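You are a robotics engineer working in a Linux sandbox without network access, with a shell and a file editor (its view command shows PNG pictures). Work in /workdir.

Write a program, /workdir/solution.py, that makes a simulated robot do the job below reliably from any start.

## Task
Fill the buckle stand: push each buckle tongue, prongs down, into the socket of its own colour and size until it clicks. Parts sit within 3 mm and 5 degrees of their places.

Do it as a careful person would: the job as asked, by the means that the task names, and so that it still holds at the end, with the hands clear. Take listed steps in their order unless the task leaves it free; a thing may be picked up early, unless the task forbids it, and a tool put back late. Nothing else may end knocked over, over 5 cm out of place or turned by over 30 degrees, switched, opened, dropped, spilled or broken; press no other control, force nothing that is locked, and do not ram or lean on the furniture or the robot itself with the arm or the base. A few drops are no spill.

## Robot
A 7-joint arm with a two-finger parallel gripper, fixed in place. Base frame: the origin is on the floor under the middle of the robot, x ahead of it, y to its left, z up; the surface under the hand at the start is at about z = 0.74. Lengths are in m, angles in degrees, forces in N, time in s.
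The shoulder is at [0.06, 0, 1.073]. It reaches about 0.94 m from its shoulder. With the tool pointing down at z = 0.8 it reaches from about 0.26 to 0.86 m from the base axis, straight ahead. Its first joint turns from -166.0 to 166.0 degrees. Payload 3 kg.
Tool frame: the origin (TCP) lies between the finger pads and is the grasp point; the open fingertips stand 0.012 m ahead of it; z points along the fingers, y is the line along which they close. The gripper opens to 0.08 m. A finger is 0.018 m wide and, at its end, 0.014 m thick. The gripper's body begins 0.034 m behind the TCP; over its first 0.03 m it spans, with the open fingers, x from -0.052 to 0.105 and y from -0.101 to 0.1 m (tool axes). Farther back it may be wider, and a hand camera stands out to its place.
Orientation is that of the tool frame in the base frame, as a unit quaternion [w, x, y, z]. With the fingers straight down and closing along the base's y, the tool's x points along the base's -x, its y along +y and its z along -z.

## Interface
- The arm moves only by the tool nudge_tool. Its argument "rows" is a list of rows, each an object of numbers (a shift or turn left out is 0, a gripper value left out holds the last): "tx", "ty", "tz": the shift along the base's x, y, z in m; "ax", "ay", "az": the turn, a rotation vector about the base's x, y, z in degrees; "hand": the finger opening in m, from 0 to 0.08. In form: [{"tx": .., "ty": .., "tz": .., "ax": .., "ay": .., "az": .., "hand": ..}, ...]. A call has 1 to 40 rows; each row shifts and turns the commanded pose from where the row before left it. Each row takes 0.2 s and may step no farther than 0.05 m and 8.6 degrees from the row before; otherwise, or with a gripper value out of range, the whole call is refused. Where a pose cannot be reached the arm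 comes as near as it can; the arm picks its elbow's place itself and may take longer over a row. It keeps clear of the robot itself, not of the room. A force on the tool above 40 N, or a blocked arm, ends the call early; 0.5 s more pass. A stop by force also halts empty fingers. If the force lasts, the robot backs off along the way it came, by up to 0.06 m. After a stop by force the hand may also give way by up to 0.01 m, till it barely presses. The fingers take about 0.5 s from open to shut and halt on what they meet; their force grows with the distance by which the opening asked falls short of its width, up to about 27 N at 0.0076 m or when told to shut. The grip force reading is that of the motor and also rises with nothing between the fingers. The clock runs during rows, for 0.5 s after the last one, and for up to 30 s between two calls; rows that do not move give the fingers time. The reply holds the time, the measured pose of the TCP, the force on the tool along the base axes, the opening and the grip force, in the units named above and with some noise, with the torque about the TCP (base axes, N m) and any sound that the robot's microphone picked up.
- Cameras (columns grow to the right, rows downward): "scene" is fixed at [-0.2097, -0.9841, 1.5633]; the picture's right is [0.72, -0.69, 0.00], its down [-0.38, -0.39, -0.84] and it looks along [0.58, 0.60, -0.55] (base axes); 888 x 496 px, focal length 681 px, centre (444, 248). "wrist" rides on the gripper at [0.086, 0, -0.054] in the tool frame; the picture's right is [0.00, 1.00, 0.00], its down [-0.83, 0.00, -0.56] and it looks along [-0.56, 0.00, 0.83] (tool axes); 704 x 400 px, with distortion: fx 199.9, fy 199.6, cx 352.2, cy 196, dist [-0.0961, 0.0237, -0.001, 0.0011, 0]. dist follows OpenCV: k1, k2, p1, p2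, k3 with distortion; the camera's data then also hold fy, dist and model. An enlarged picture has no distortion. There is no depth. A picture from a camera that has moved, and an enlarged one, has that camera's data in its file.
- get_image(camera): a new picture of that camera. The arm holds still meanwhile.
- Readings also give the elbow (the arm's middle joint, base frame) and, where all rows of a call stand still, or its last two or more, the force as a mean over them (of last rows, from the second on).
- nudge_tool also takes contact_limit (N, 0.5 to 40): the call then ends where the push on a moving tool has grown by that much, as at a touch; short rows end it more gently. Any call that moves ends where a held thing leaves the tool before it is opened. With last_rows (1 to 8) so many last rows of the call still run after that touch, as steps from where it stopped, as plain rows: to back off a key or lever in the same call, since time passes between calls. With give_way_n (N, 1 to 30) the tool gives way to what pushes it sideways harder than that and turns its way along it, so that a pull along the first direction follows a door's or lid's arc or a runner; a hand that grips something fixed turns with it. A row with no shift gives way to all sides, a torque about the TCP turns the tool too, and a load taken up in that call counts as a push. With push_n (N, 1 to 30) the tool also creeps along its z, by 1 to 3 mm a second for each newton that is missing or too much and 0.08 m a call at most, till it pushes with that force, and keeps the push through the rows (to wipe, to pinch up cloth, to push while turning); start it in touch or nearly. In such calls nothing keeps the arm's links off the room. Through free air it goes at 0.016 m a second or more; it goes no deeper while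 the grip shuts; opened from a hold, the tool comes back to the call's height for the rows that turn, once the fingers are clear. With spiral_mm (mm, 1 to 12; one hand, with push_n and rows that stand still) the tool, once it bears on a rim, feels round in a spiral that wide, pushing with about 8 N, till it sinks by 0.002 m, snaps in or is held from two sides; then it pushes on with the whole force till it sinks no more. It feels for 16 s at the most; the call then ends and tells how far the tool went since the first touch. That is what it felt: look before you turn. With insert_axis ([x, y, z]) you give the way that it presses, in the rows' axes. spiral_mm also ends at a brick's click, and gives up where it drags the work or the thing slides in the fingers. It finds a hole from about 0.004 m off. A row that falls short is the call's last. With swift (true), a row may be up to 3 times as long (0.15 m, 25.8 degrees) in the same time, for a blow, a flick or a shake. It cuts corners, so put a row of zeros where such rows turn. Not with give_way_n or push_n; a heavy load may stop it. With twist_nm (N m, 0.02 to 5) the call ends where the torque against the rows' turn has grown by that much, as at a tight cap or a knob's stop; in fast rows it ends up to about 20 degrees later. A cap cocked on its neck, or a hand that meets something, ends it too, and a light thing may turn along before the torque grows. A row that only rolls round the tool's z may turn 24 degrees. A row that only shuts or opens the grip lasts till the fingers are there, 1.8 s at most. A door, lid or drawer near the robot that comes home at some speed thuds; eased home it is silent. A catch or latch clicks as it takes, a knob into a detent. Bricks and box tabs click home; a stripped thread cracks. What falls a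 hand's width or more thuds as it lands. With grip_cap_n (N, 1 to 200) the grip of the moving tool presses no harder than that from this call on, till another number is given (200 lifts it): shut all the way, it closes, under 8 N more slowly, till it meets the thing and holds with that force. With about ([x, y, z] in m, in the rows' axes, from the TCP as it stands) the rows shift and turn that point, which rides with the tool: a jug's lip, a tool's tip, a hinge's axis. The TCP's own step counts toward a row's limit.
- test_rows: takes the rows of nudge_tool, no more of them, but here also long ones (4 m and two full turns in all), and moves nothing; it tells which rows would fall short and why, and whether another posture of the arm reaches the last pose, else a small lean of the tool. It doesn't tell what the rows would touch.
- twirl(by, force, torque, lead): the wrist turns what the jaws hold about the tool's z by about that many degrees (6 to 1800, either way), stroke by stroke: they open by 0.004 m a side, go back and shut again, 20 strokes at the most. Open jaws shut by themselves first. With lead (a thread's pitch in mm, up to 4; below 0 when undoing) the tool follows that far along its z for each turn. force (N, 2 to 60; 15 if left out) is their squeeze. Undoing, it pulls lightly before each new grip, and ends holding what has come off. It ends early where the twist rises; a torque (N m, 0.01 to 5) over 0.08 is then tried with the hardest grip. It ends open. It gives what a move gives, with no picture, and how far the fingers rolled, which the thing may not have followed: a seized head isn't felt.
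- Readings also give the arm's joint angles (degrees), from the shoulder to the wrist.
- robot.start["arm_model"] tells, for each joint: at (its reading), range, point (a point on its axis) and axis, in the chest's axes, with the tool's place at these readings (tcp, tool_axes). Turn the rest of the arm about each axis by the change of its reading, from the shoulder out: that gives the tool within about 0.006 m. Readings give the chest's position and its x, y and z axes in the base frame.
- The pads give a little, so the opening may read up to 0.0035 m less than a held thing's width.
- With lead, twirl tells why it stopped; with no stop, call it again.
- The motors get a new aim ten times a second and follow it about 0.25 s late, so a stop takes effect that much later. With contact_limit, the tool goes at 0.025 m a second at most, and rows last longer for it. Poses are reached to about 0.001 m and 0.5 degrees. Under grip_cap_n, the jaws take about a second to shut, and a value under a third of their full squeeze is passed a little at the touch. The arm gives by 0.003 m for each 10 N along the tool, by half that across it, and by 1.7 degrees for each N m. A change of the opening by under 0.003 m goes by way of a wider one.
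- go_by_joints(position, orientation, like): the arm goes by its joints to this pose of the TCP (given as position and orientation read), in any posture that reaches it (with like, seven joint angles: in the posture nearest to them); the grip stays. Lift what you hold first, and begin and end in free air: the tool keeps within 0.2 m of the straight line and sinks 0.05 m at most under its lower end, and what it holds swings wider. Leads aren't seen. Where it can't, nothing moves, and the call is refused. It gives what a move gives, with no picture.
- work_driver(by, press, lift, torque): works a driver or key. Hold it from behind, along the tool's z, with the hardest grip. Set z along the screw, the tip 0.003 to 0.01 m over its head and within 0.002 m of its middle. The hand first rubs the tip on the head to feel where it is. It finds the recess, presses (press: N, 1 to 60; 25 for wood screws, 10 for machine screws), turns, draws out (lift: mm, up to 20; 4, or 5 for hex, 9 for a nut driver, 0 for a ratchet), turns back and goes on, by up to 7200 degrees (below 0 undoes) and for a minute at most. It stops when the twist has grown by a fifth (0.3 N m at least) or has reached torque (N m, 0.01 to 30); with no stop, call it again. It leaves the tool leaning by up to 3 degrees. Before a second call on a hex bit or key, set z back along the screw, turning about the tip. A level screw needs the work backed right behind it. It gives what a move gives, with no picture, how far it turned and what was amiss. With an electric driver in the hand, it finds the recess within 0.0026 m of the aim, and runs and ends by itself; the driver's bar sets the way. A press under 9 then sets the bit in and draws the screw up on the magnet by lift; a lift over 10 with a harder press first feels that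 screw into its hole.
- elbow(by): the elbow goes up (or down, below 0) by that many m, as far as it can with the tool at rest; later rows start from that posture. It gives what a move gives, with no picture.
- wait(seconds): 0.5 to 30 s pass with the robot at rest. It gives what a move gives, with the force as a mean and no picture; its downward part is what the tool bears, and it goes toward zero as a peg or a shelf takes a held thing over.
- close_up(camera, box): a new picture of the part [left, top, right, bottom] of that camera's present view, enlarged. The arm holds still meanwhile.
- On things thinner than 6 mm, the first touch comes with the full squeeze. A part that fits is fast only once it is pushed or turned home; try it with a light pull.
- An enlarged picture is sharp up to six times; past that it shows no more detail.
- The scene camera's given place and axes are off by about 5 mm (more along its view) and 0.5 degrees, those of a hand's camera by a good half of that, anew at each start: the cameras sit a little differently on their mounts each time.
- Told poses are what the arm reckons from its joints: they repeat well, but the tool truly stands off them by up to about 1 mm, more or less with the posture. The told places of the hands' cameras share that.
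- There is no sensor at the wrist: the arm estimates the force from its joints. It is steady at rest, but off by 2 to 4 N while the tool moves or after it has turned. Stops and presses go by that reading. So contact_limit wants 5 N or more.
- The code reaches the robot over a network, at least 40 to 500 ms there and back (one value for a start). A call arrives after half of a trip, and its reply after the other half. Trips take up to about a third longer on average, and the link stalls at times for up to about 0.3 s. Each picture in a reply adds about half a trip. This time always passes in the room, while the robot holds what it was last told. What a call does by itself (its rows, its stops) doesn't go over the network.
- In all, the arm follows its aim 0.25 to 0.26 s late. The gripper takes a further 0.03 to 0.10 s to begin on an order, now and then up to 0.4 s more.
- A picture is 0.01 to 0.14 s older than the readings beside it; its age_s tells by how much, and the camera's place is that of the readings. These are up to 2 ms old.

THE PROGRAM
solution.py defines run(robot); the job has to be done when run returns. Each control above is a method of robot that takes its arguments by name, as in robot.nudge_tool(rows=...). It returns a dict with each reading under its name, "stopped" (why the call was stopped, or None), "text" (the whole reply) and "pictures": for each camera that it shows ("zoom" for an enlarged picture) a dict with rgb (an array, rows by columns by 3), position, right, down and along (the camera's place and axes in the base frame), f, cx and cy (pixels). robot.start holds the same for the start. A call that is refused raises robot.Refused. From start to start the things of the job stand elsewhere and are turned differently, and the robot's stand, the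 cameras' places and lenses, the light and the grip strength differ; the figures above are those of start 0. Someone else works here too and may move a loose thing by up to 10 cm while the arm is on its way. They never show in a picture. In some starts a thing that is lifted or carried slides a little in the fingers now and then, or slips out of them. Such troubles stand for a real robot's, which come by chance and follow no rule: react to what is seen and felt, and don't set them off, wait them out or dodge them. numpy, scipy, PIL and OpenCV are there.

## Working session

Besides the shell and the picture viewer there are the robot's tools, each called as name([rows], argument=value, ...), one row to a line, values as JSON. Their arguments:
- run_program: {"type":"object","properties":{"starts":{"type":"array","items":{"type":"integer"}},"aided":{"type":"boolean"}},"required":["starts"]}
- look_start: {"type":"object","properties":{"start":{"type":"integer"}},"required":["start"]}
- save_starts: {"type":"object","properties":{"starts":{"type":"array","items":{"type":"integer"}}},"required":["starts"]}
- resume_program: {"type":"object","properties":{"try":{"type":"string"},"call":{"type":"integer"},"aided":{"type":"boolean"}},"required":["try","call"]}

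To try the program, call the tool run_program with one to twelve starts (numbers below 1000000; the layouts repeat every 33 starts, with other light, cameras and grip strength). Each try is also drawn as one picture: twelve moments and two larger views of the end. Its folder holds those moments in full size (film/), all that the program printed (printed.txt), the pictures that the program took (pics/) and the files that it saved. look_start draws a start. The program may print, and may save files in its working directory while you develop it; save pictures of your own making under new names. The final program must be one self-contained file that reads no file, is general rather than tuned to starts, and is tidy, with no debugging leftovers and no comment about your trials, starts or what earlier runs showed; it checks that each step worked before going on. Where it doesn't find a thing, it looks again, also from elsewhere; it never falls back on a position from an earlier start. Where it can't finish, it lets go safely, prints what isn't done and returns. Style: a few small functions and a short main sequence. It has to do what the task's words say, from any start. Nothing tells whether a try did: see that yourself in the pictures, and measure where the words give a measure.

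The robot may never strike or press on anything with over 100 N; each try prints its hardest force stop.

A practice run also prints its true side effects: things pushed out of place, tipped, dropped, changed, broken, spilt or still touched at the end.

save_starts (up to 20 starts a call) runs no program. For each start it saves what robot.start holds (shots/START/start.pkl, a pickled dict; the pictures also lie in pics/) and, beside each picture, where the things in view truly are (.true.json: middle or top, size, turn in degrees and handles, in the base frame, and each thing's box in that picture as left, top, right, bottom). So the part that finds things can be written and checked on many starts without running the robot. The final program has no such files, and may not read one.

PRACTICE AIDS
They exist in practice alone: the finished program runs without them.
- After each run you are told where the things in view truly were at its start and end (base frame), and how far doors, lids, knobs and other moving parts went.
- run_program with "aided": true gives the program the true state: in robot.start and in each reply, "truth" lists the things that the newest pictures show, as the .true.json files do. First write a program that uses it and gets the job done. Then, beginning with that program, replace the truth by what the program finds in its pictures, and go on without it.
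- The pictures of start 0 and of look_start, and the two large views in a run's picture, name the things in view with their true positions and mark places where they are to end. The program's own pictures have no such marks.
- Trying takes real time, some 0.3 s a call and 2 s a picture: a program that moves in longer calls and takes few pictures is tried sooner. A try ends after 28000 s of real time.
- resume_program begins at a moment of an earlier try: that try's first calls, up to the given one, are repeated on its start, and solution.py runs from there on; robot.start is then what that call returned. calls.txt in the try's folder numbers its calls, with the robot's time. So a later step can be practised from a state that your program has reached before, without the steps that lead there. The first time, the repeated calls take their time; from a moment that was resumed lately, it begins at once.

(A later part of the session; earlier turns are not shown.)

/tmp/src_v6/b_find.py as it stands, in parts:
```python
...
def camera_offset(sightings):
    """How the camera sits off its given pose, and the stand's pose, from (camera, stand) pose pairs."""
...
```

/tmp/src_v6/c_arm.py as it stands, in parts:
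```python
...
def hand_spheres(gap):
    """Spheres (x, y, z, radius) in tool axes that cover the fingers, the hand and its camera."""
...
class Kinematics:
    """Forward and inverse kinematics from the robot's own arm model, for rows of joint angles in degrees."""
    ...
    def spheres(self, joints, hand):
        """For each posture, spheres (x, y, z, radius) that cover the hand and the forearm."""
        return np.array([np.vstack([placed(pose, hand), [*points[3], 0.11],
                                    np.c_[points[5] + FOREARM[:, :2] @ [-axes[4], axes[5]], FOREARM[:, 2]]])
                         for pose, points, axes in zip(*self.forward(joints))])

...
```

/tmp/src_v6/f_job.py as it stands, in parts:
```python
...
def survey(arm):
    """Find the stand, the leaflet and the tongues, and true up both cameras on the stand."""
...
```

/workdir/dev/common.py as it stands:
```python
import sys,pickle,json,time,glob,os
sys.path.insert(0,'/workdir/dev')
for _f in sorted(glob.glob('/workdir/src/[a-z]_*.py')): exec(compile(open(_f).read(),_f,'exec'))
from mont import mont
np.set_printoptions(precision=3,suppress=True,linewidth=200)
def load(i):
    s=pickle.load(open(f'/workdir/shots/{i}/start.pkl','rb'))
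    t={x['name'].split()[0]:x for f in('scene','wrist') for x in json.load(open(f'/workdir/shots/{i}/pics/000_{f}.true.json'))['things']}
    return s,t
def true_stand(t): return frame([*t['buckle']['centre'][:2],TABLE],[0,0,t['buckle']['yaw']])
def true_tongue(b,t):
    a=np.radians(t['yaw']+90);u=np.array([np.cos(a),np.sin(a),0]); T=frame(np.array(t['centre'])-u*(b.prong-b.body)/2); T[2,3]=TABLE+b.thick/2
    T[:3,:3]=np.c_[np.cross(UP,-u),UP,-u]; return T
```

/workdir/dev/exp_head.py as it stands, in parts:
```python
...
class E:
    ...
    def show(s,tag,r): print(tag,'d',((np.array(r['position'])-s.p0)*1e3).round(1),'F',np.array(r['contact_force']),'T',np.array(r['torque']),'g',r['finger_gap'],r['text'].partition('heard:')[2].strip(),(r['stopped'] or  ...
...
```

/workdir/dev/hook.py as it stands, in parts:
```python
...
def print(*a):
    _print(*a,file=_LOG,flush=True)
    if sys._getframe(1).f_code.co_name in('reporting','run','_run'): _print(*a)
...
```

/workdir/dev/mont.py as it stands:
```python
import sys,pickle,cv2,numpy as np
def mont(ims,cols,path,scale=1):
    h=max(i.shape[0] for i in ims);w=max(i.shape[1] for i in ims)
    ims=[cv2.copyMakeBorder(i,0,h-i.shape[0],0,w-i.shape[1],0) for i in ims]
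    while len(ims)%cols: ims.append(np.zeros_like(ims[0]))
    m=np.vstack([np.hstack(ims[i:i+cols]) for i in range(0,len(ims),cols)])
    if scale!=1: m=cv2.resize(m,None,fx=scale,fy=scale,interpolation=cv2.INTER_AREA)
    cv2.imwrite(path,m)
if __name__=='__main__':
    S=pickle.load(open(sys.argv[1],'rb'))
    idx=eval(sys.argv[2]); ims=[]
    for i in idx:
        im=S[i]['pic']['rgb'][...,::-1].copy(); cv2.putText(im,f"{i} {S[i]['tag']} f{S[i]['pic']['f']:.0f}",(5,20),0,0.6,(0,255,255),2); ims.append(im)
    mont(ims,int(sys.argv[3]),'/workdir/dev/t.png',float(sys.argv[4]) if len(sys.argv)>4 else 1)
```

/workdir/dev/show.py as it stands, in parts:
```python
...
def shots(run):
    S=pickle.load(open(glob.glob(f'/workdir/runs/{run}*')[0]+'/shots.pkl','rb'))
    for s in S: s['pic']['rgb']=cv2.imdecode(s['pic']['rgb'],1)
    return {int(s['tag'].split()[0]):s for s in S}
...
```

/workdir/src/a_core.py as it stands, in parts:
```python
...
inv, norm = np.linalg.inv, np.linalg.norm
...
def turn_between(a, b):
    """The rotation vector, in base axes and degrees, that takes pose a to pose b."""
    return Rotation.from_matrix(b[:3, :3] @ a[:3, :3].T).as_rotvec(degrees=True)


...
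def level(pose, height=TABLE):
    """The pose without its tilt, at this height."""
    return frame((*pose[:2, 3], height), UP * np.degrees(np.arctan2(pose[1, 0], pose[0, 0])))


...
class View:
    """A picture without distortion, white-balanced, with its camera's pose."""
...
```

```bash
cd /workdir && sed -n '1,75p' runs/037_start324/log.txt | cut -c1-210
```

```text
   2 scene survey/survey/find_f fit stand 0.94 moved [-0.2  0.1  0.2] [ 0.1  0.  -0. ]
3 t6 survey/survey/lookou/travel/swing [ 15 -8 -3 135 1 59 28] p[0.5066 0.1004 1.0176] e[-0.1 -0.1 -0.4] F[-0.3 -1.2 -1.9] g0.08 q[ 18 -8 -6 135 1 59 28]   
4 t7 survey/survey/lookou/travel/swing [ 5 4 -6 124 2 60 28] p[ 0.5738 -0.0044 0.992 ] e[0.1 0.1 0. ] F[ 0.4 -0.7 -3.3] g0.08 q[ 12 4 -13 124 3 60 28]   
5 t9 survey/survey/lookou/travel/swing [ -4 17 -7 111 3 58 28] p[ 0.6404 -0.1095 0.966 ] e[-0.4 0. 0. ] F[ 0.3 0.2 -1.4] g0.08 q[ -3 17 -8 111 4 58 27]   
6 t10 survey/survey/lookou/travel/swing [-12 31 -8 94 5 55 27] p[ 0.7076 -0.2142 0.9399] e[-0.2 0.3 -0.1] F[ 0.8 -0.5 -1. ] g0.08 q[-12 31 -8 94 5 55 28]   
   7 wrist survey/survey fit stand 0.94 moved [ 0. -0.  0.] [-0.  0. -0.]
8 t13 survey/survey/lookou/travel/swing [-16 33 -5 92 3 56 2] p[ 0.7079 -0.2383 0.9397] e[-0.1 1. 0. ] F[ 0.4 -0.5 -0.6] g0.08 q[-17 32 -4 92 3 56 2]   
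9 t14 survey/survey/lookou/travel/swing [-21 34 -2 89 1 57 -24] p[ 0.7087 -0.2635 0.9402] e[-0.3 1. 0.2] F[ 0.1 0.1 -1.2] g0.08 q[-22 34 0 89 0 57 -24]   
   10 wrist survey/survey fit stand 0.44 moved [-0.4 -1.4 -2. ] [-0.2  0.1 -0.2]
11 t18 survey/survey/lookou/travel/swing [-25 36 1 85 0 58 -50] p[ 0.7092 -0.2893 0.9404] e[-0. -0.2 0.6] F[ 0. -1.7 -1.5] g0.08 q[-25 36 1 86 -1 58 -50]   
12 t19 survey/survey/lookou/travel/swing [-27 38 2 82 -1 60 -77] p[ 0.7101 -0.3146 0.9403] e[-0. -0.1 0.3] F[ 0.2 -0.6 -0.3] g0.08 q[-27 38 2 82 -2 60 -76]   
   13 wrist survey/survey fit stand 0.73 moved [ 0.3 -0.2 -0.6] [-0.  -0.1  0. ]
   15 wrist survey/survey/spot_t guess orange 0.33 at [ 0.7499 -0.3555  0.7566] up [ 0.2   0.87 -0.44] yaw 3.4 
   16 wrist survey/survey/spot_t guess green 0.34 at [ 0.7528 -0.3043  0.7681] up [ 0. -0.  1.] yaw -69.0 
   17 wrist survey/survey/spot_t guess red 0.78 at [ 0.654  -0.4552  0.7491] up [-0.  1. -0.] yaw -129.4 
   18 wrist survey/survey/spot_t guess black 0.80 at [ 0.6072 -0.261   0.7491] up [ 0.  1. -0.] yaw -81.1 
   20 scene survey/survey/spot_t guess orange 0.94 at [ 0.685  -0.5278  0.7466] up [ 0.  1. -0.] yaw -42.4 
   21 scene survey/survey/spot_t guess green 0.97 at [0.7456 0.0373 0.7462] up [-0.  1. -0.] yaw -73.9 
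SURVEY wrist [12.7 -6.8 -1.2] [ 0.18  0.01 -0.02] stand [ 0.7665 -0.2179  0.74  ] [ 0.   0.  80.1] leaflet [ 0.8687 -0.2602  0.74  ] true None ['red', 'black', 'orange', 'green']
   23 scene pick/spot_t guess orange 0.96 at [ 0.6849 -0.5278  0.7468] up [ 0.  1. -0.] yaw -42.5 
24 t39 pick/grip 1x{hand0.0641} p[ 0.7101 -0.3144 0.9402] e[-0. 0.1 0.2] F[ 0.5 -1.6 -1.2] g0.064 q[-27 38 2 82 -2 60 -76]   
25 t41 pick/travel/swing [ -32 43 2 84 -5 46 -107] p[ 0.7007 -0.3851 0.8963] e[-0.1 -0.2 0.2] F[-0.8 -2.7 -1.2] g0.064 q[ -33 42 2 84 -5 46 -107]   
26 t43 pick/travel/swing [ -37 49 2 84 -8 29 -138] p[ 0.691 -0.4551 0.8512] e[-0.3 -0.2 -0.1] F[-0.1 -2.7 -0.5] g0.064 q[ -38 49 3 84 -9 30 -138]   
27 t44 pick/travel/swing [ -42 59 2 79 -11 10 -169] p[ 0.6818 -0.5249 0.8069] e[0. 0.1 0.5] F[-2.6 -3.3 -0.2] g0.064 q[ -44 59 3 79 -14 10 -167]   
   28 wrist pick/find_t/spot_t stand unseen
   29 wrist pick/find_t/spot_t guess orange 0.94 at [ 0.688  -0.5501  0.7512] up [-0.  1. -0.] yaw -42.6 
   30 wrist pick/find_t/spot_t guess black 0.30 at [ 0.7693 -0.3905  0.7613] up [0.45 0.89 0.05] yaw -45.2 
31 t53 pick/travel/swing [ -45 62 2 76 -17 4 -165] p[ 0.6849 -0.5464 0.8082] e[0.5 0.4 0.7] F[-2.5 -4.3 1.5] g0.064 q[ -44 62 2 76 -15 4 -167]   
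   32 wrist pick/find_t/spot_t stand unseen
   33 wrist pick/find_t/spot_t guess orange 0.91 at [ 0.6874 -0.5498  0.7519] up [-0.  1. -0.] yaw -42.6 
   34 wrist pick/find_t/spot_t guess black 0.21 at [ 0.7731 -0.3793  0.7468] up [ 0.  1. -0.] yaw -132.2 
35 t60 pick/move 1x{tx-0.0007, ty0.0004, tz-0.025, az-0.0754} p[ 0.6839 -0.5462 0.7826] e[0.2 0.3 0.1] F[-1.9 -4.7 -0.1] g0.064 q[ -44 65 2 74 -15 3 -166]   
36 t63 pick/move 7x{tz-0.0036}{contact_limit8} p[ 0.6841 -0.5463 0.7578] e[0.4 0.2 0.3] F[-0.2 0.4 0.9] g0.064 q[ -44 69 2 71 -16 2 -166]   
37 t64 pick/grip 1x{hand0.0} p[ 0.6839 -0.5464 0.7577] e[0.2 0.1 0.2] F[-0.1 -0.4 1.4] g0.0456 q[ -44 69 2 71 -16 2 -166]   
   38 wrist pick guess orange 0.92 at [ 0.6817 -0.5543  0.7529] up [-0.  1. -0.] yaw -44.0 
39 t66 pick/move 2x{tz0.025} p[ 0.6835 -0.5457 0.8067] e[-0.2 0.8 -0.8] F[-1. -0.4 -0.8] g0.0456 q[ -45 62 3 77 -17 4 -165]   
   40 wrist pick/measur fit orange 0.89 moved [ 0.3  0.6 -0.1] [-1.4  0.4 -1.5]
   held [1.5 9.2 6.5] lean 92.3 x [0.769 0.017 0.639] tries 1 best 0.89
Laying the orange tongue down: there is no clear way
41 t72 let_go/lay_do/move 21x{ty0.0001, tz-0.0029}{contact_limit6} p[ 0.6841 -0.5449 0.7577] e[ 0.4 -0.2 10.5] F[1.9 0.3 1.8] g0.0456 q[ -44 69 2 71 -18 2 -164] stopped in row 20: the force on the tool changed 
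42 t73 let_go/lay_do/grip 1x{hand0.0636} p[ 0.6841 -0.5449 0.7576] e[ 0.4 0.1 -0.1] F[2.1 0.2 1.3] g0.0636 q[ -44 69 2 71 -18 2 -164]   
43 t74 let_go/move 2x{tx0.0002, ty0.0001, tz0.025, ay-0.1222} p[ 0.6839 -0.5441 0.8067] e[-0.2 0.8 -0.9] F[1.7 0.9 0.4] g0.0636 q[ -45 62 3 77 -19 4 -164]   
   44 scene pick/spot_t stand unseen
   45 scene pick/spot_t guess red 0.35 at [ 0.6642 -0.4407  0.7467] up [-0.  1. -0.] yaw -129.3 
   46 scene pick/spot_t guess blue 0.89 at [0.8495 0.0198 0.7482] up [ 0.  1. -0.] yaw -48.0 
   47 scene pick/spot_t guess black 0.19 at [ 0.6211 -0.3064  0.7609] up [ 0.49  0.87 -0.05] yaw -101.2 
   48 scene pick/spot_t guess black 0.19 at [ 0.5462 -0.3495  0.7626] up [-0.04  0.85 -0.53] yaw -179.8 
   49 scene pick/spot_t guess black 0.21 at [ 0.7008 -0.1184  0.7592] up [0.09 0.87 0.49] yaw -85.2 
   50 wrist pick/find_t/spot_t stand unseen
   51 wrist pick/find_t/spot_t guess orange 0.86 at [ 0.6819 -0.553   0.7514] up [-0.  1. -0.] yaw -44.0 
   52 wrist pick/find_t/spot_t guess black 0.20 at [ 0.7722 -0.3791  0.7472] up [-0.  1.  0.] yaw -132.2 
53 t104 pick/travel/swing [ -44 61 1 77 -18 4 -162] p[ 0.6786 -0.5492 0.8081] e[0.2 0.4 0.3] F[ 0.9 1. -0.7] g0.0636 q[ -44 61 2 77 -18 3 -162]   
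   54 wrist pick/find_t/spot_t stand unseen
   55 wrist pick/find_t/spot_t guess orange 0.84 at [ 0.6814 -0.5529  0.7506] up [-0.  1. -0.] yaw -44.1 
   56 wrist pick/find_t/spot_t guess black 0.20 at [ 0.7705 -0.3847  0.7468] up [-0.  1.  0.] yaw -133.5 
57 t110 pick/move 1x{tx-0.0005, ty0.0001, tz-0.025} p[ 0.6777 -0.5491 0.7832] e[-0.2 0.4 0.4] F[0.4 0.7 0.3] g0.0636 q[ -44 65 1 75 -19 2 -162]   
58 t113 pick/move 7x{tz-0.0036}{contact_limit8} p[ 0.6776 -0.5496 0.7579] e[-0.3 -0.1 0.1] F[ 0.1 -0.2 -1. ] g0.0636 q[ -44 68 1 72 -19 2 -162]   
59 t114 pick/grip 1x{hand0.0} p[ 0.6776 -0.5496 0.758 ] e[-0.3 -0.1 0.2] F[-0.1 0. -0.7] g0.0456 q[ -44 68 1 72 -19 2 -162]   
   60 wrist pick guess orange 0.87 at [ 0.6758 -0.5577  0.7522] up [-0.  1. -0.] yaw -47.0 
61 t117 pick/move 2x{tz0.025} p[ 0.6776 -0.5492 0.8064] e[-0.3 0.3 -1.4] F[ 0. 0. -1.5] g0.0456 q[ -45 61 2 77 -20 4 -161]   
   62 wrist pick/measur fit orange 0.91 moved [ 0.6  1.3 -0.1] [-2.7  1.1 -0.9]
   held [1.7 9.1 7. ] lean 91.5 x [0.774 0.036 0.633] tries 1 best 0.91
Laying the orange tongue down: there is no clear way
63 t122 let_go/lay_do/move 21x{ty0.0001, tz-0.0029}{contact_limit6} p[ 0.6781 -0.5482 0.7577] e[ 0. -0.4 10.4] F[1.1 0. 1. ] g0.0456 q[ -44 68 1 72 -20 2 -160] stopped in row 20: the force on the tool changed b
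64 t123 let_go/lay_do/grip 1x{hand0.0636} p[ 0.6781 -0.5482 0.7576] e[ 0.1 -0.1 -0.1] F[ 0.2 0. -0.3] g0.0636 q[ -44 68 1 72 -20 2 -160]   
65 t124 let_go/move 2x{tz0.0249, ax0.1083, az0.0777} p[ 0.6779 -0.5477 0.8069] e[-0.2 0.5 -0.7] F[-0.1 0.1 0. ] g0.0636 q[ -45 61 2 78 -22 3 -160]   
   66 scene pick/spot_t stand unseen
   67 scene pick/spot_t guess black 0.18 at [ 0.6181 -0.3079  0.7609] up [ 0.49  0.87 -0.07] yaw -100.5 
   68 scene pick/spot_t guess black 0.16 at [ 0.5414 -0.3552  0.7644] up [-0.08  0.85 -0.52] yaw -179.1 
   69 scene pick/spot_t guess black 0.22 at [ 0.7092 -0.1765  0.7596] up [-0.51  0.85 -0.07] yaw -245.4 
   70 wrist pick/find_t/spot_t stand unseen
   71 wrist pick/find_t/spot_t guess orange 0.89 at [ 0.6761 -0.5567  0.7515] up [-0.  1. -0.] yaw -46.2 
   72 wrist pick/find_t/spot_t guess black 0.20 at [ 0.7674 -0.3847  0.7626] up [-0.07  0.84 -0.54] yaw -134.6 
73 t148 pick/travel/swing [ -38 62 -8 80 -15 -7 -157] p[ 0.673 -0.5523 0.8072] e[0.8 0.4 0. ] F[ 0.5 -1.4 -0.2] g0.0636 q[ -39 62 -7 79 -20 -7 -153]   
   74 wrist pick/find_t/spot_t stand unseen
```

```bash
cd /workdir && grep -B7 -A1 "stopped on its way" runs/037_start325/log.txt | cut -c1-330 | head -70
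```

```text
107 t129 travel/swing/swing [ -59 14 71 162 -140 11 50] p[0.3321 0.1498 0.8206] e[ 0.4 -0. 0.2] F[-0.5 -2.9 -0.9] g0.0396 q[ -60 14 72 162 -140 11 49]   
108 t130 travel/swing/swing [ -85 43 80 161 -140 1 66] p[0.3399 0.1908 0.8986] e[0.1 0.2 0.2] F[-0.1 -6.1 -2.5] g0.0396 q[ -85 43 80 162 -138 2 63]   
109 REFUSED [ -84   58   76  168 -144    6  100]
110 t131 travel/swing/swing [ -84 50 78 165 -141 4 82] p[0.3092 0.2132 0.9038] e[-0.1 -0.1 -0.4] F[-0.7 -8.3 -2.5] g0.0396 q[ -85 52 77 166 -138 5 76]   
111 REFUSED [ -84   58   76  168 -144    6  100]
112 REFUSED [ -85   55   76  167 -141    6   88]
113 t133 travel/swing/swing/swing/move 2x{tx-0.0078, ty0.0058, tz0.0026, ax2.3515, ay3.322, az-2.3784} p[0.297 0.2219 0.9083] e[ 3.4 -3.1 -1.1] F[-2.5 -8. -2.2] g0.0396 q[ -88 60 73 169 -130 10 67]   ["out of reach, approached as far as the arm can: row 2 (row 2: the arm would meet the robot's body; short by 0.005 m and 2.0 degr
The red tongue: the arm was stopped on its way
114 REFUSED [ -89   50   64  168 -139  -11   67]
115 REFUSED [ -88   55   68  169 -134    0   67]
116 REFUSED [ -88   57   71  169 -132    5   67]
117 t135 let_go/lay_do/travel/swing/swing/swing/move 1x{tx-0.0072, ty-0.0077, tz-0.0012, ax1.7877, ay0.3198, az1.9594} p[0.2972 0.2219 0.9083] e[7.4 7.7 1.2] F[-1.8 -8.4 -1.9] g0.0396 q[ -88 60 73 169 -130 10 67]   ["out of reach, approached as far as the arm can: row 1 (row 1: the arm would meet the robot's body; short by 0.011
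Laying the red tongue down: the arm was stopped on its way
118 t144 let_go/lay_do/move 40x{tz-0.003}{contact_limit6} p[0.2976 0.2223 0.7913] e[0.4 0.4 3.5] F[0.5 0.8 0. ] g0.0396 q[ -79 78 48 159 -153 18 67] stopped in row 40: the force on the tool changed by as much as was asked; the commanded pose now lies on the r  
--
165 t215 travel/swing/swing/swing [-79 63 78 161 -62 50 74] p[0.3126 0.1824 0.8357] e[-0. 0.2 -0.1] F[-1.3 3.9 1.3] g0.0396 q[-79 61 78 161 -61 48 73]   
166 REFUSED [-93  78  78 168 -72  41  77]
167 t218 travel/swing/swing/swing/move 5x{tx0.0021, ty0.0056, tz0.0137, ax4.071, ay-1.6237, az-1.9891} p[0.3234 0.2104 0.9047] e[0.4 0.2 0.5] F[-1.8 2.2 -0.1] g0.0396 q[-92 50 90 173 -32 18 51]   
168 REFUSED [ -84   66   68  168 -134    8   86]
169 REFUSED [-88  58  79 170 -83  13  68]
170 REFUSED [-90  54  85 172 -57  15  60]
171 t219 travel/swing/swing/swing/move 3x{tx0.0022, ty0.003, tz0.0032, ax0.4202, ay-4.0328, az1.7517} p[0.3253 0.214 0.9076] e[-4.2 -5.1 -6.3] F[-0.5 2.6 0.8] g0.0396 q[-91 48 91 174 -31 15 48]   ["out of reach, approached as far as the arm can: row 2 (row 2: the arm would meet the robot's body; short by 0.005 m and 4.0 degrees)
The red tongue: the arm was stopped on its way
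172 t221 let_go/lay_do/travel/swing [-100 72 78 167 -30 49 48] p[0.2899 0.1787 0.908 ] e[0.1 0.2 0.1] F[-0.7 2.8 2.4] g0.0396 q[-100 70 79 168 -28 48 46]   
--
198 t262 travel/swing [-61 33 75 147 -32 51 64] p[0.3988 0.1493 0.8406] e[-0.1 -0.4 -0.1] F[-0.5 3.1 0.1] g0.0395 q[-60 31 74 147 -29 50 62]   
199 t263 travel/swing [-76 56 80 154 -45 47 71] p[0.361 0.1805 0.8525] e[0.2 0.3 0.3] F[-0.1 2.2 0.8] g0.0395 q[-75 53 80 155 -42 46 69]   
200 REFUSED [-85  71  77 168 -99  42  79]
201 t265 travel/swing/swing [-80 62 79 161 -71 44 74] p[0.3389 0.1867 0.8443] e[-0.3 0.4 -0.1] F[0.4 2.1 1.5] g0.0395 q[-80 59 79 161 -68 41 73]   
202 REFUSED [-85  71  77 168 -99  42  79]
203 REFUSED [-83  65  78 165 -84  42  76]
204 t266 travel/swing/swing/swing/move 2x{tx-0.0051, ty0.0054, tz0.0029, ax1.4639, ay-4.4314, az2.2569} p[0.3389 0.1867 0.8444] e[ 9.9 -10.4 -5.8] F[0. 2.1 0.8] g0.0395 q[-80 59 79 162 -69 41 73]   ["out of reach, approached as far as the arm can: row 1 (row 1: the arm would meet the robot's body; short by 0.007 m and 5.0 degree
The red tongue: the arm was stopped on its way
205 REFUSED [-93  60  80 168 -65  44  73]
206 REFUSED [-86  59  79 165 -67  42  73]
207 REFUSED [-83  59  79 163 -68  42  73]
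208 t268 let_go/lay_do/travel/swing/swing/swing/move 1x{tx-0.0076, ty-0.0108, tz-0.0004, ax-0.1581, ay1.745, az-2.1026} p[0.331 0.1765 0.8448] e[-0.3 0.6 0.8] F[-0.7 2.1 0.7] g0.0395 q[-90 92 77 162 -85 71 80]   
209 REFUSED [-86  59  79 165 -67  42  73]
210 t269 let_go/lay_do/travel/swing/swing/swing/move 1x{tx-0.0087, ty-0.0093, tz-0.0001, ay1.792, az-1.9938} p[0.3312 0.1765 0.8447] e[8.6 9.9 0.9] F[-1.1 2.4 0.9] g0.0395 q[-90 91 77 162 -85 71 80]   ["out of reach, approached as far as the arm can: row 1 (row 1: the arm would meet the robot's body; short by 0.013 m and 3.0 deg
Laying the red tongue down: the arm was stopped on its way
211 t274 let_go/lay_do/move 24x{tz-0.0029}{contact_limit6} p[0.3311 0.1763 0.7842] e[-0.1 -0.2 9.8] F[ 0.4 -1.2 1.5] g0.0395 q[-82 80 66 158 -91 56 79] stopped in row 23: the force on the tool changed by as much as was asked; the commanded pose now lies on the r  
```

```bash
cd /workdir && grep -B34 "does not settle" runs/037_start349/log.txt | cut -c1-260
```

```text
230 t307 insert/push_h/align/move 1x{tx-0.0014, ty0.0006, tz-0.0049, ax-0.8901, ay-0.323} p[0.4566 0.6044 0.8878] e[ 1. -0.6 0.3] F[-1.6 -0.3 -1. ] g0.0573 q[ 12 52 40 104 -70 -1 20]  TIP [ 1.2 -0.3  6.3] sh 44.7 Fy -0.6 
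   231 wrist insert/push_h/align/measur fit black 0.94 moved [-0. -0. -0.] [0.  0.  0.1]
   held [10.1 -0.7 20.3] lean 45.4 x [ 0.001  1.    -0.003] tries 1 best 0.94
   232 wrist insert/push_h/align/measur fit stand 0.89 moved [0.1 0.1 0.2] [ 0.   0.  -0.1]
233 t309 insert/push_h/enter/move 1x{tx0.0001, ty-0.0001, tz-0.0028, az-0.1703} p[0.4562 0.6046 0.8855] e[ 0.5 -0.3 0.8] F[0.5 0.1 0.5] g0.0573 q[ 12 52 40 103 -70 -2 21]  TIP [ 0.6 -0.1  3.8] sh 42.2 Fy 0.2 
234 t311 insert/push_h/enter/move 8x{tz-0.0019}{contact_limit7} p[0.4561 0.6047 0.8698] e[ 0.4 -0.2 0.1] F[-1.1 0.5 -1.2] g0.0573 q[ 15 53 37 102 -71 -4 22]  TIP [  0.5  -0.1 -11.9] sh 26.5 Fy 0.3 
235 t313 insert/push_h/press/move 10x{tz-0.0028}{contact_limit25} p[0.4562 0.605 0.8441] e[0.5 0.1 2.8] F[0.1 6.8 4.9] g0.0574 q[ 19 55 32 99 -74 -7 27]  TIP [  0.2   0.5 -37.5] sh 0.9 Fy 6.7 ['heard: snap']
236 t315 insert/push_h/press/move 4x{tx0.0001, tz0.001, ax0.0847, ay0.0643} p[0.4557 0.6053 0.8443] e[-0.5 0.3 -0.8] F[ -0.5 9.3 -10.3] g0.0578 q[ 18 55 33 100 -74 -6 26]  TIP [ -0.3   0.3 -37.4] sh 1.0 Fy 9.1 
237 t316 insert/push_h/press/move 1x{tz-0.001} p[0.4563 0.6048 0.8456] e[ 0.1 -0.2 1.5] F[-0.7 0. -1.2] g0.0573 q[ 18 55 32 99 -74 -6 27]  TIP [  0.4   0.2 -36.1] sh 2.3 Fy -0.1 ['heard: pop']
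238 t318 insert/draw_o/move 10x{tz0.0048} p[0.4563 0.6044 0.8928] e[ 0. -0.4 1.1] F[-0.5 0.3 -1.9] g0.0573 q[ 11 52 42 104 -70 0 20]  TIP [ 0.6 -0.1 11.1] sh 49.5 Fy 0.2 
   239 wrist insert/push_h/align/measur fit black 0.93 moved [ 0.  -0.2  0.5] [-0.6  0.   0.1]
   held [ 9.6 -0.7 20.2] lean 46.0 x [ 0.002  1.    -0.003] tries 1 best 0.93
   240 wrist insert/push_h/align/measur fit stand 0.90 moved [-0.1  0.  -0. ] [ 0.   0.  -0.1]
241 t320 insert/push_h/align/move 1x{tx-0.0007, tz-0.0044, ax-0.7924, az-0.0651} p[0.4563 0.6047 0.8893] e[ 0.7 -0.1 2. ] F[-0.1 -0.4 0.3] g0.0573 q[ 11 52 42 104 -70 0 20]  TIP [0.9 0.1 8.1] sh 46.5 Fy -0.4 
   242 wrist insert/push_h/align/measur fit black 0.94 moved [-0. -0.  0.] [ 0.1 -0.  -0. ]
   held [ 9.5 -0.7 20.2] lean 45.9 x [ 0.002  1.    -0.003] tries 1 best 0.94
   243 wrist insert/push_h/align/measur fit stand 0.88 moved [-0.2  0.1  0. ] [ 0.  -0.   0.1]
244 t321 insert/push_h/align/move 1x{tx-0.0002, ty0.0001, ax0.1153, az0.0677} p[0.4563 0.6046 0.8893] e[ 0.9 -0.4 2. ] F[-0.3 -0.1 0.1] g0.0573 q[ 11 52 42 104 -70 0 20]  TIP [ 1.2 -0.2  8. ] sh 46.4 Fy -0.2 
   245 wrist insert/push_h/align/measur fit black 0.94 moved [ 0.  0. -0.] [-0. -0. -0.]
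   held [ 9.6 -0.7 20.2] lean 45.9 x [ 0.002  1.    -0.003] tries 1 best 0.94
   246 wrist insert/push_h/align/measur fit stand 0.89 moved [ 0.  -0.  -0.1] [-0. -0.  0.]
247 t323 insert/push_h/align/move 1x{tx0.0001} p[0.4563 0.6046 0.8893] e[ 0.9 -0.4 2.1] F[-0.6 -0.3 -0.4] g0.0573 q[ 11 52 42 104 -70 0 20]  TIP [ 1.1 -0.2  8.1] sh 46.5 Fy -0.4 
   248 wrist insert/push_h/align/measur fit black 0.94 moved [ 0. -0.  0.] [-0.  0. -0.]
   held [ 9.6 -0.7 20.2] lean 45.9 x [ 0.001  1.    -0.003] tries 1 best 0.94
   249 wrist insert/push_h/align/measur fit stand 0.89 moved [0. 0. 0.] [-0. -0.  0.]
250 t324 insert/push_h/align/move 1x{ty0.0001} p[0.4563 0.6046 0.8893] e[ 0.9 -0.5 2. ] F[-0.4 -0.6 -0.5] g0.0573 q[ 11 52 42 104 -70 0 20]  TIP [ 1.1 -0.3  8. ] sh 46.4 Fy -0.7 
   251 wrist insert/push_h/align/measur fit black 0.95 moved [ 0. -0.  0.] [0. 0. 0.]
   held [ 9.6 -0.7 20.2] lean 45.9 x [ 0.002  1.    -0.003] tries 1 best 0.95
   252 wrist insert/push_h/align/measur fit stand 0.89 moved [ 0.  -0.1 -0. ] [ 0. -0. -0.]
253 t326 insert/push_h/align/move 1x{ty-0.0001} p[0.4563 0.6046 0.8893] e[ 0.9 -0.4 2. ] F[-0.6 -0.4 -0.4] g0.0573 q[ 11 52 42 104 -70 0 20]  TIP [ 1.1 -0.2  8. ] sh 46.4 Fy -0.5 
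   254 wrist insert/push_h/align/measur fit black 0.95 moved [-0.  0. -0.] [-0.  0.  0.]
   held [ 9.6 -0.7 20.2] lean 45.9 x [ 0.002  1.    -0.003] tries 1 best 0.95
   255 wrist insert/push_h/align/measur fit stand 0.88 moved [ 0.  0. -0.] [-0. -0. -0.]
256 t327 insert/push_h/align/move 1x{} p[0.4563 0.6046 0.8893] e[ 0.9 -0.4 2. ] F[-0.5 -0.3 -0.5] g0.0573 q[ 11 52 42 104 -70 0 20]  TIP [ 1.1 -0.2  8. ] sh 46.4 Fy -0.4 
The black tongue: the tongue does not settle over its socket
```

```bash
cd /workdir && python dev/show.py 037_start324 "[2,7,10,13]" 2 1.1; grep -h SURVEY runs/0{29,33,36,37}_*/log.txt | cut -c1-60 | awk '{print}' | sed 's/stand.*//' | paste - - - | cut -c1-200; grep -h "survey/survey fit" runs/0{29,33,36,37}_*/log.txt | awk '{print $6}' | sort -n | head -20 | paste -s
```

```text
SURVEY wrist [-2.  -2.2 -5.6] [-0.22  0.23  0.2 ] 	SURVEY wrist [ 0.  -0.1  0.2] [-0.03  0.24  0.17] 	SURVEY wrist [ 1.9  0.2 -0.6] [-0.02  0.07 -0.02] 
SURVEY wrist [ 0.1  1.6 -0.1] [-0.11  0.45  0.22] 	SURVEY wrist [-2.4 -1.3 -8.4] [-0.1   0.3   0.19] 	SURVEY wrist [ 0.5 -3.1 -4.8] [-0.16  0.05 -0.01] 
SURVEY wrist [-0.3 -0.6 -2.5] [-0.12 -0.11 -0.03] 	SURVEY wrist [-1.6  0.4 -3.2] [-0.35  0.12  0.12] 	SURVEY wrist [ 0.9 -1.5  3.5] [-0.19  0.16  0.04] 
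SURVEY wrist [-0.7 -0.7 -0.1] [-0.22 -0.15 -0.06] 	SURVEY wrist [-0.1  0.4  4.5] [-0.32 -0.1  -0.09] 	SURVEY wrist [-1.4  1.6 -2.9] [-0.34  0.33  0.15] 
SURVEY wrist [-0.4 -0.9  1.8] [-0.08  0.11  0.09] 	SURVEY wrist [-0.9 -3.5  7.9] [-0.23  0.12  0.09] 	SURVEY wrist [-2.3  1.1  0.9] [-0.16  0.07  0.07] 
SURVEY wrist [-0.7 -1.5 -7.5] [0.07 0.1  0.12] 	SURVEY wrist [-4.  -0.   0.3] [-0.43  0.05  0.18] 	SURVEY wrist [1.2 0.2 2.4] [-0.32  0.21  0.12] 
SURVEY wrist [-2.2 -6.4  1.2] [-0.11  0.04  0.05] 	SURVEY wrist [-2.  -2.7  2. ] [-0.32 -0.02  0.13] 	SURVEY wrist [0.2 0.1 2.4] [ 0.16 -0.08 -0.14] 
SURVEY wrist [-0.4  2.3 -0.8] [-0.13  0.09  0.1 ] 	SURVEY wrist [ 0.9 -2.1 -1.4] [-0.12  0.04 -0.  ] 	SURVEY wrist [1.  1.4 0.8] [-0.22 -0.08 -0.08] 
SURVEY wrist [-0.2 -0.4 -5.4] [-0.02 -0.07  0.03] 	SURVEY wrist [-1.7 -1.1 -4.6] [0.03 0.22 0.19] 	SURVEY wrist [-0.5  1.7 -5.2] [-0.36  0.27  0.17] 
SURVEY wrist [0.2 3.3 1.8] [-0.3   0.11  0.08] 	SURVEY wrist [ 4.  -1.8  5.7] [-0.02 -0.11 -0.22] 	SURVEY wrist [12.7 -6.8 -1.2] [ 0.18  0.01 -0.02] 
SURVEY wrist [-1.6  0.8 -5.8] [0.06 0.07 0.03] 	SURVEY wrist [-1.8 -4.7 -3.2] [-0.34  0.19  0.18] 	SURVEY wrist [ 1.2  0.6 -1.8] [-0.09 -0.17 -0.09] 
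SURVEY wrist [-0.4 -1.2  1.7] [-0.04 -0.16 -0.07] 	SURVEY wrist [-2.  -1.7 -6.3] [0.21 0.02 0.05] 	SURVEY wrist [ 2.9  3.1 -5.2] [-0.21 -0.04 -0.08] 
SURVEY wrist [ 2.3 -0.9 -3.2] [-0.14 -0.1  -0.09] 	SURVEY wrist [-3.6  0.9  4.1] [-0.17  0.07  0.11] 	SURVEY wrist [-1.   0.5 -1.5] [-0.16 -0.03 -0.01] 
SURVEY wrist [ 1.2 -0.2  3. ] [-0.11 -0.19 -0.07] 	SURVEY wrist [ 0.5 -0.6 -1.1] [-0.11 -0.07 -0.05] 	
0.26	0.26	0.29	0.35	0.42	0.44	0.46	0.47	0.52	0.52	0.61	0.64	0.72	0.73	0.73	0.73	0.74	0.75	0.76	0.77
```

View /workdir/dev/t.png

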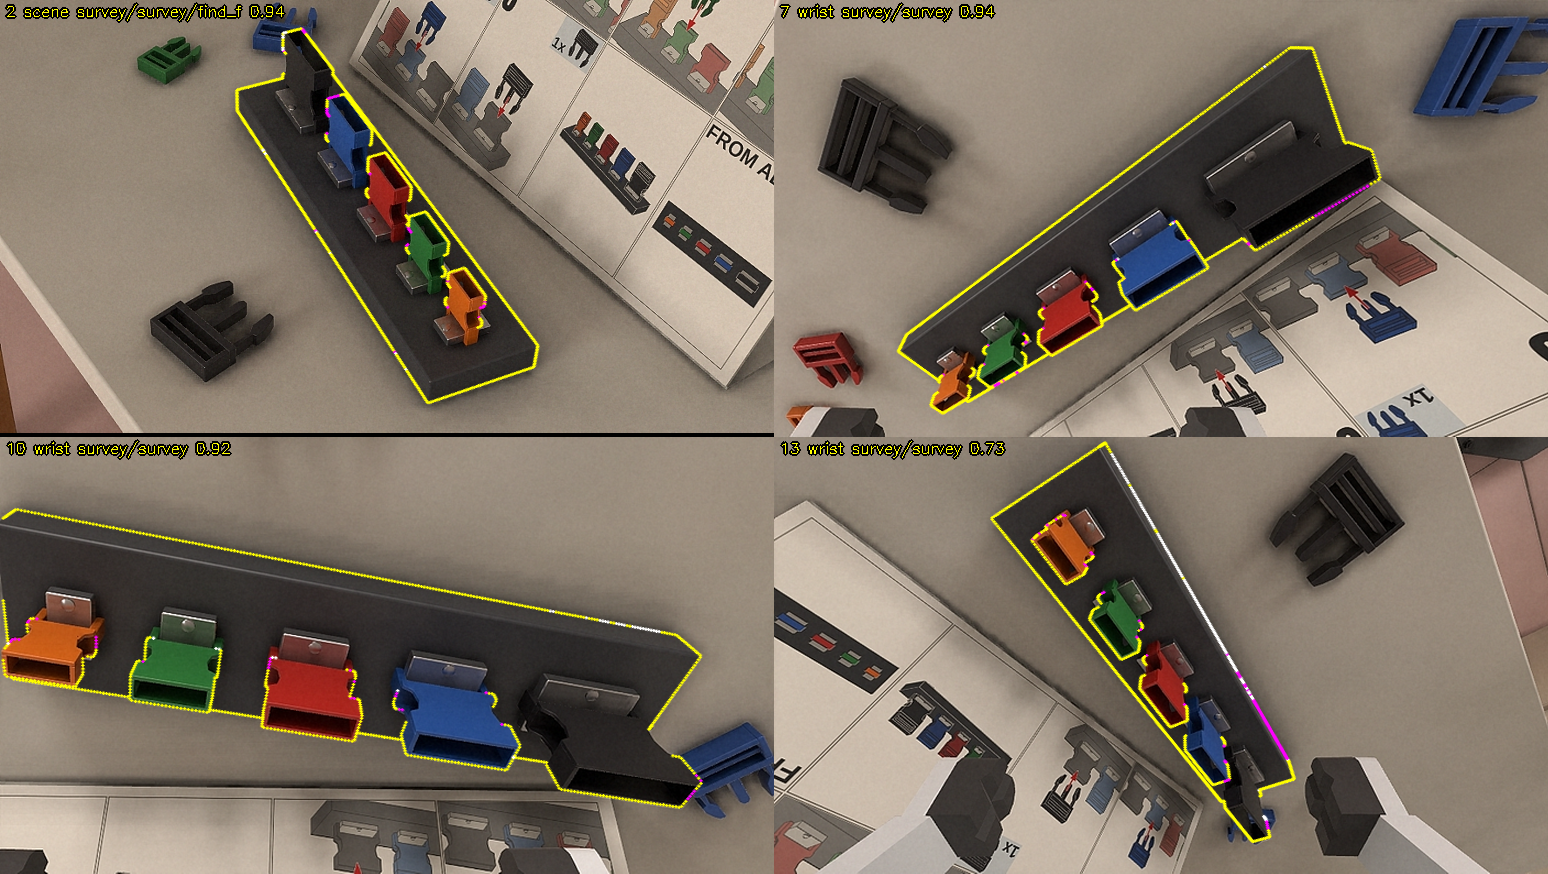

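```bash
cd /workdir && cat > dev/calib.py <<'EOF'
exec(open('/workdir/dev/show.py').read().split("if __name__")[0])
def sightings(run):
    S=shots(run); out=[]
    for i,s in S.items():
        if s['tag'].endswith('wrist survey/survey'):
            f=max(s['fits'][2::3],key=lambda f:f[2]); out.append((View(s['pic']).pose,f[1],f[2],i))
    return out
if __name__=='__main__':
  for run in sys.argv[1:]:
    o=sightings(run)
    for cam,st,sc,i in o: print(i,'%.2f'%sc,st[:3,3]*1e3,turn_between(level(st),st),np.degrees(np.arctan2(st[1,0],st[0,0])).round(2),'cam',cam[:3,3],cam[:3,2])
    off,st=camera_offset([(c,s) for c,s,sc,i in o if sc>.6]); print(off[:3,3]*1e3,turn_between(np.eye(4),off),st[:3,3])
    for cam,seen,sc,i in o: m=inv(st)@cam@off@inv(cam)@seen; print('  miss',m[:3,3]*1e3,turn_between(np.eye(4),m))
EOF
python dev/calib.py 037_start324 037_start327
```

```text
7 0.94 [ 762.021 -231.57   743.798] [-0.054 -0.084  0.   ] 79.98 cam [ 0.65  -0.148  0.993] [ 0.371 -0.425 -0.826]
10 0.92 [ 765.376 -235.948  743.428] [-0.123 -0.081  0.   ] 79.92 cam [ 0.622 -0.265  0.994] [ 0.563  0.013 -0.827]
13 0.73 [ 781.224 -219.516  729.621] [ 0.542 -0.247 -0.001] 80.28 cam [ 0.657 -0.381  0.994] [ 0.35   0.437 -0.829]
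[12.667 -6.781 -1.206] [ 0.182  0.011 -0.015] [ 0.766 -0.218  0.74 ]
  miss [ 0.073 -0.425  0.531] [ 0.05  -0.075 -0.057]
  miss [-6.903  7.409  0.159] [ 0.077  0.142 -0.116]
  miss [  0.816  -0.187 -13.807] [-0.063 -0.418  0.243]
6 0.91 [ 397.787 -527.054  738.355] [-0.02  -0.427 -0.001] 45.28 cam [ 0.383 -0.355  0.994] [-0.028 -0.556 -0.83 ]
9 0.83 [ 397.948 -527.86   737.334] [ 0.049 -0.274 -0.   ] 45.22 cam [ 0.281 -0.419  0.993] [ 0.416 -0.38  -0.826]
12 0.75 [ 398.186 -527.317  737.752] [0.017 0.013 0.   ] 45.1 cam [ 0.225 -0.525  0.994] [ 0.558  0.071 -0.827]
[ 1.243  0.626 -1.85 ] [-0.091 -0.166 -0.092] [ 0.398 -0.527  0.74 ]
  miss [0.171 0.085 0.437] [-0.238 -0.093  0.085]
  miss [-0.262 -0.269 -0.523] [-0.257 -0.043  0.014]
  miss [ 0.071  0.161 -0.013] [-0.183  0.042 -0.104]
```

```bash
cd /workdir && cat > dev/calib2.py <<'EOF'
exec(open('/workdir/dev/calib.py').read().split("if __name__")[0])
import pickle
D=[]
for pat in ('019','020','021','022','029','033','036','037'):
  for d in sorted(glob.glob(f'/workdir/runs/{pat}_*')):
    if not os.path.exists(d+'/shots.pkl'): continue
    S=pickle.load(open(d+'/shots.pkl','rb'))
    v=[s for s in S if s['tag'].endswith('wrist survey/survey')]
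    if len(v)!=3: continue
    D.append((d.split('/')[-1],[(s['pic'],s['fits'][0][3],max(s['fits'][2::3],key=lambda f:f[2])[1:3]) for s in v]))
pickle.dump(D,open('/tmp/survey.pkl','wb')); print(len(D))
for name,v in D:
    z=np.array([f[0][2,3] for _,_,f in v])*1e3; sc=np.array([f[1] for _,_,f in v])
    if np.ptp(z)>1.5 or sc.min()<.7: print(name,z,sc)
EOF
python dev/calib2.py
```

```text
Traceback (most recent call last):
  File "/workdir/dev/calib2.py", line 1, in <module>
    exec(open('/workdir/dev/calib.py').read().split("if __name__")[0])
    ~~~~^^^^^^^^^^^^^^^^^^^^^^^^^^^^^^^^^^^^^^^^^^^^^^^^^^^^^^^^^^^^^^
  File "<string>", line 1
    exec(open('/workdir/dev/show.py').read().split("
                                                   ^
SyntaxError: unterminated string literal (detected at line 1)
```

```bash
cd /workdir && cat > dev/selfcol.py <<'EOF'
exec(open('/workdir/dev/common.py').read())
import re
s,_=load(28); M=Kinematics(s); print(M.low,M.high,M.points[:2])
def col(q,gap=.04):
    sp=M.spheres(np.array([q],float),hand_spheres(gap))[0]
    c=M.points[1]; near_=np.c_[np.tile(c[:2],(len(sp),1)),np.minimum(sp[:,2],c[2])]
    d=norm(sp[:,:3]-near_,axis=1)-sp[:,3]; return d.min(),d.argmin(),len(sp)
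ok=[];bad=[]
for f in sorted(glob.glob('/workdir/runs/0[123]*/log.txt')):
    if '118' in f: continue
    for l in open(f):
        m=re.search(r'REFUSED \[([^\]]*)\]',l)
        if m: bad.append((f.split('/')[-2],'ref',[int(x) for x in m.group(1).split()])); continue
        m=re.search(r' q\[([^\]]*)\]',l)
        if m:
            q=[int(x) for x in m.group(1).split()]
            (bad if "meet the robot" in l else ok).append((f.split('/')[-2],'lim',q))
print(len(ok),len(bad))
seen=set()
for n,k,q in bad:
    if tuple(q) not in seen and q[0]<120 and len(seen)<45: seen.add(tuple(q)); print(n,k,q,np.round(col(q),3))
o=sorted((col(q)[0],n,q) for n,k,q in ok if q[3]>140)
print('accepted'); [print(round(d,3),n,q) for d,n,q in o[:25]]
print(np.percentile([d for d,_,_ in o],[1,5,25]))
EOF
python dev/selfcol.py
```

```text
[-158.  -93.  -80.   36. -158.  -27. -203.] [120.  93.  80. 168. 158. 130. 113.] [[ 0.06  -0.     1.073]
 [ 0.06  -0.     1.073]]
17717 38
019_start28 ref [-83, 73, 79, 162, -98, 33, 74] [ 0.138 34.    38.   ]
025_start4 ref [85, 11, -80, 146, 148, -23, -134] [ 0.217 31.    38.   ]
037_start325 ref [-85, 43, 80, 161, -140, 1, 66] [ 0.173 33.    38.   ]
037_start325 ref [-84, 58, 76, 168, -144, 6, 100] [ 0.122 33.    38.   ]
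037_start325 ref [-85, 55, 76, 167, -141, 6, 88] [ 0.126 33.    38.   ]
037_start325 lim [-88, 60, 73, 169, -130, 10, 67] [ 0.1 33.  38. ]
037_start325 ref [-89, 50, 64, 168, -139, -11, 67] [ 0.1 33.  38. ]
037_start325 ref [-88, 55, 68, 169, -134, 0, 67] [ 0.094 33.    38.   ]
037_start325 ref [-88, 57, 71, 169, -132, 5, 67] [ 0.098 33.    38.   ]
037_start325 ref [-93, 78, 78, 168, -72, 41, 77] [ 0.114 34.    38.   ]
037_start325 ref [-84, 66, 68, 168, -134, 8, 86] [ 0.099 33.    38.   ]
037_start325 ref [-88, 58, 79, 170, -83, 13, 68] [ 0.098 34.    38.   ]
037_start325 ref [-90, 54, 85, 172, -57, 15, 60] [ 0.106 34.    38.   ]
037_start325 lim [-91, 48, 91, 174, -31, 15, 48] [ 0.129 34.    38.   ]
037_start325 ref [-85, 71, 77, 168, -99, 42, 79] [ 0.104 34.    38.   ]
037_start325 ref [-83, 65, 78, 165, -84, 42, 76] [ 0.124 34.    38.   ]
037_start325 lim [-80, 59, 79, 162, -69, 41, 73] [ 0.148 34.    38.   ]
037_start325 ref [-93, 60, 80, 168, -65, 44, 73] [ 0.119 34.    38.   ]
037_start325 ref [-86, 59, 79, 165, -67, 42, 73] [ 0.134 34.    38.   ]
037_start325 ref [-83, 59, 79, 163, -68, 42, 73] [ 0.144 34.    38.   ]
037_start325 lim [-90, 91, 77, 162, -85, 71, 80] [ 0.138 34.    38.   ]
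accepted
0.096 037_start325 [-79, 78, 48, 159, -153, 18, 67]
0.096 037_start325 [-79, 78, 48, 159, -153, 18, 67]
0.117 019_start28 [-80, 80, 75, 168, -139, 35, 82]
0.121 014_start28 [-91, 78, 75, 168, -144, 31, 77]
0.127 014_start28 [-71, 67, 78, 168, -146, 41, 97]
0.13 014_start4 [-2, 3, -14, 168, 150, 33, 10]
0.132 037_start325 [-85, 52, 77, 166, -138, 5, 76]
0.133 037_start325 [-92, 50, 90, 173, -32, 18, 51]
0.133 019_start28 [-94, 68, 79, 166, -136, 34, 68]
0.135 029_start127 [-94, 69, 80, 166, -136, 35, 65]
0.136 033_start259 [15, -3, 21, 163, -87, 33, -118]
0.137 037_start325 [-61, 61, 54, 156, -120, 13, 58]
0.137 033_start259 [16, -9, 21, 166, -123, 18, -157]
0.138 014_start28 [-86, 77, 80, 164, -127, 34, 73]
0.138 014_start28 [-85, 73, 85, 165, -126, 39, 73]
0.138 037_start325 [-90, 92, 77, 162, -85, 71, 80]
0.139 019_start28 [-81, 63, 79, 162, -95, 24, 76]
0.14 037_start325 [-86, 79, 76, 162, -82, 59, 78]
0.141 014_start28 [-93, 67, 80, 165, -136, 34, 68]
0.141 033_start259 [-93, 68, 80, 165, -136, 35, 68]
0.145 037_start325 [-86, 79, 76, 161, -82, 59, 78]
0.147 037_start325 [-82, 80, 66, 158, -91, 56, 79]
0.147 037_start325 [-82, 80, 66, 158, -91, 56, 79]
0.15 021_start9 [-18, 13, 69, 162, -114, 32, -57]
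0.151 014_start28 [-70, 64, 79, 164, -143, 26, 50]
[0.145 0.184 0.217]
```

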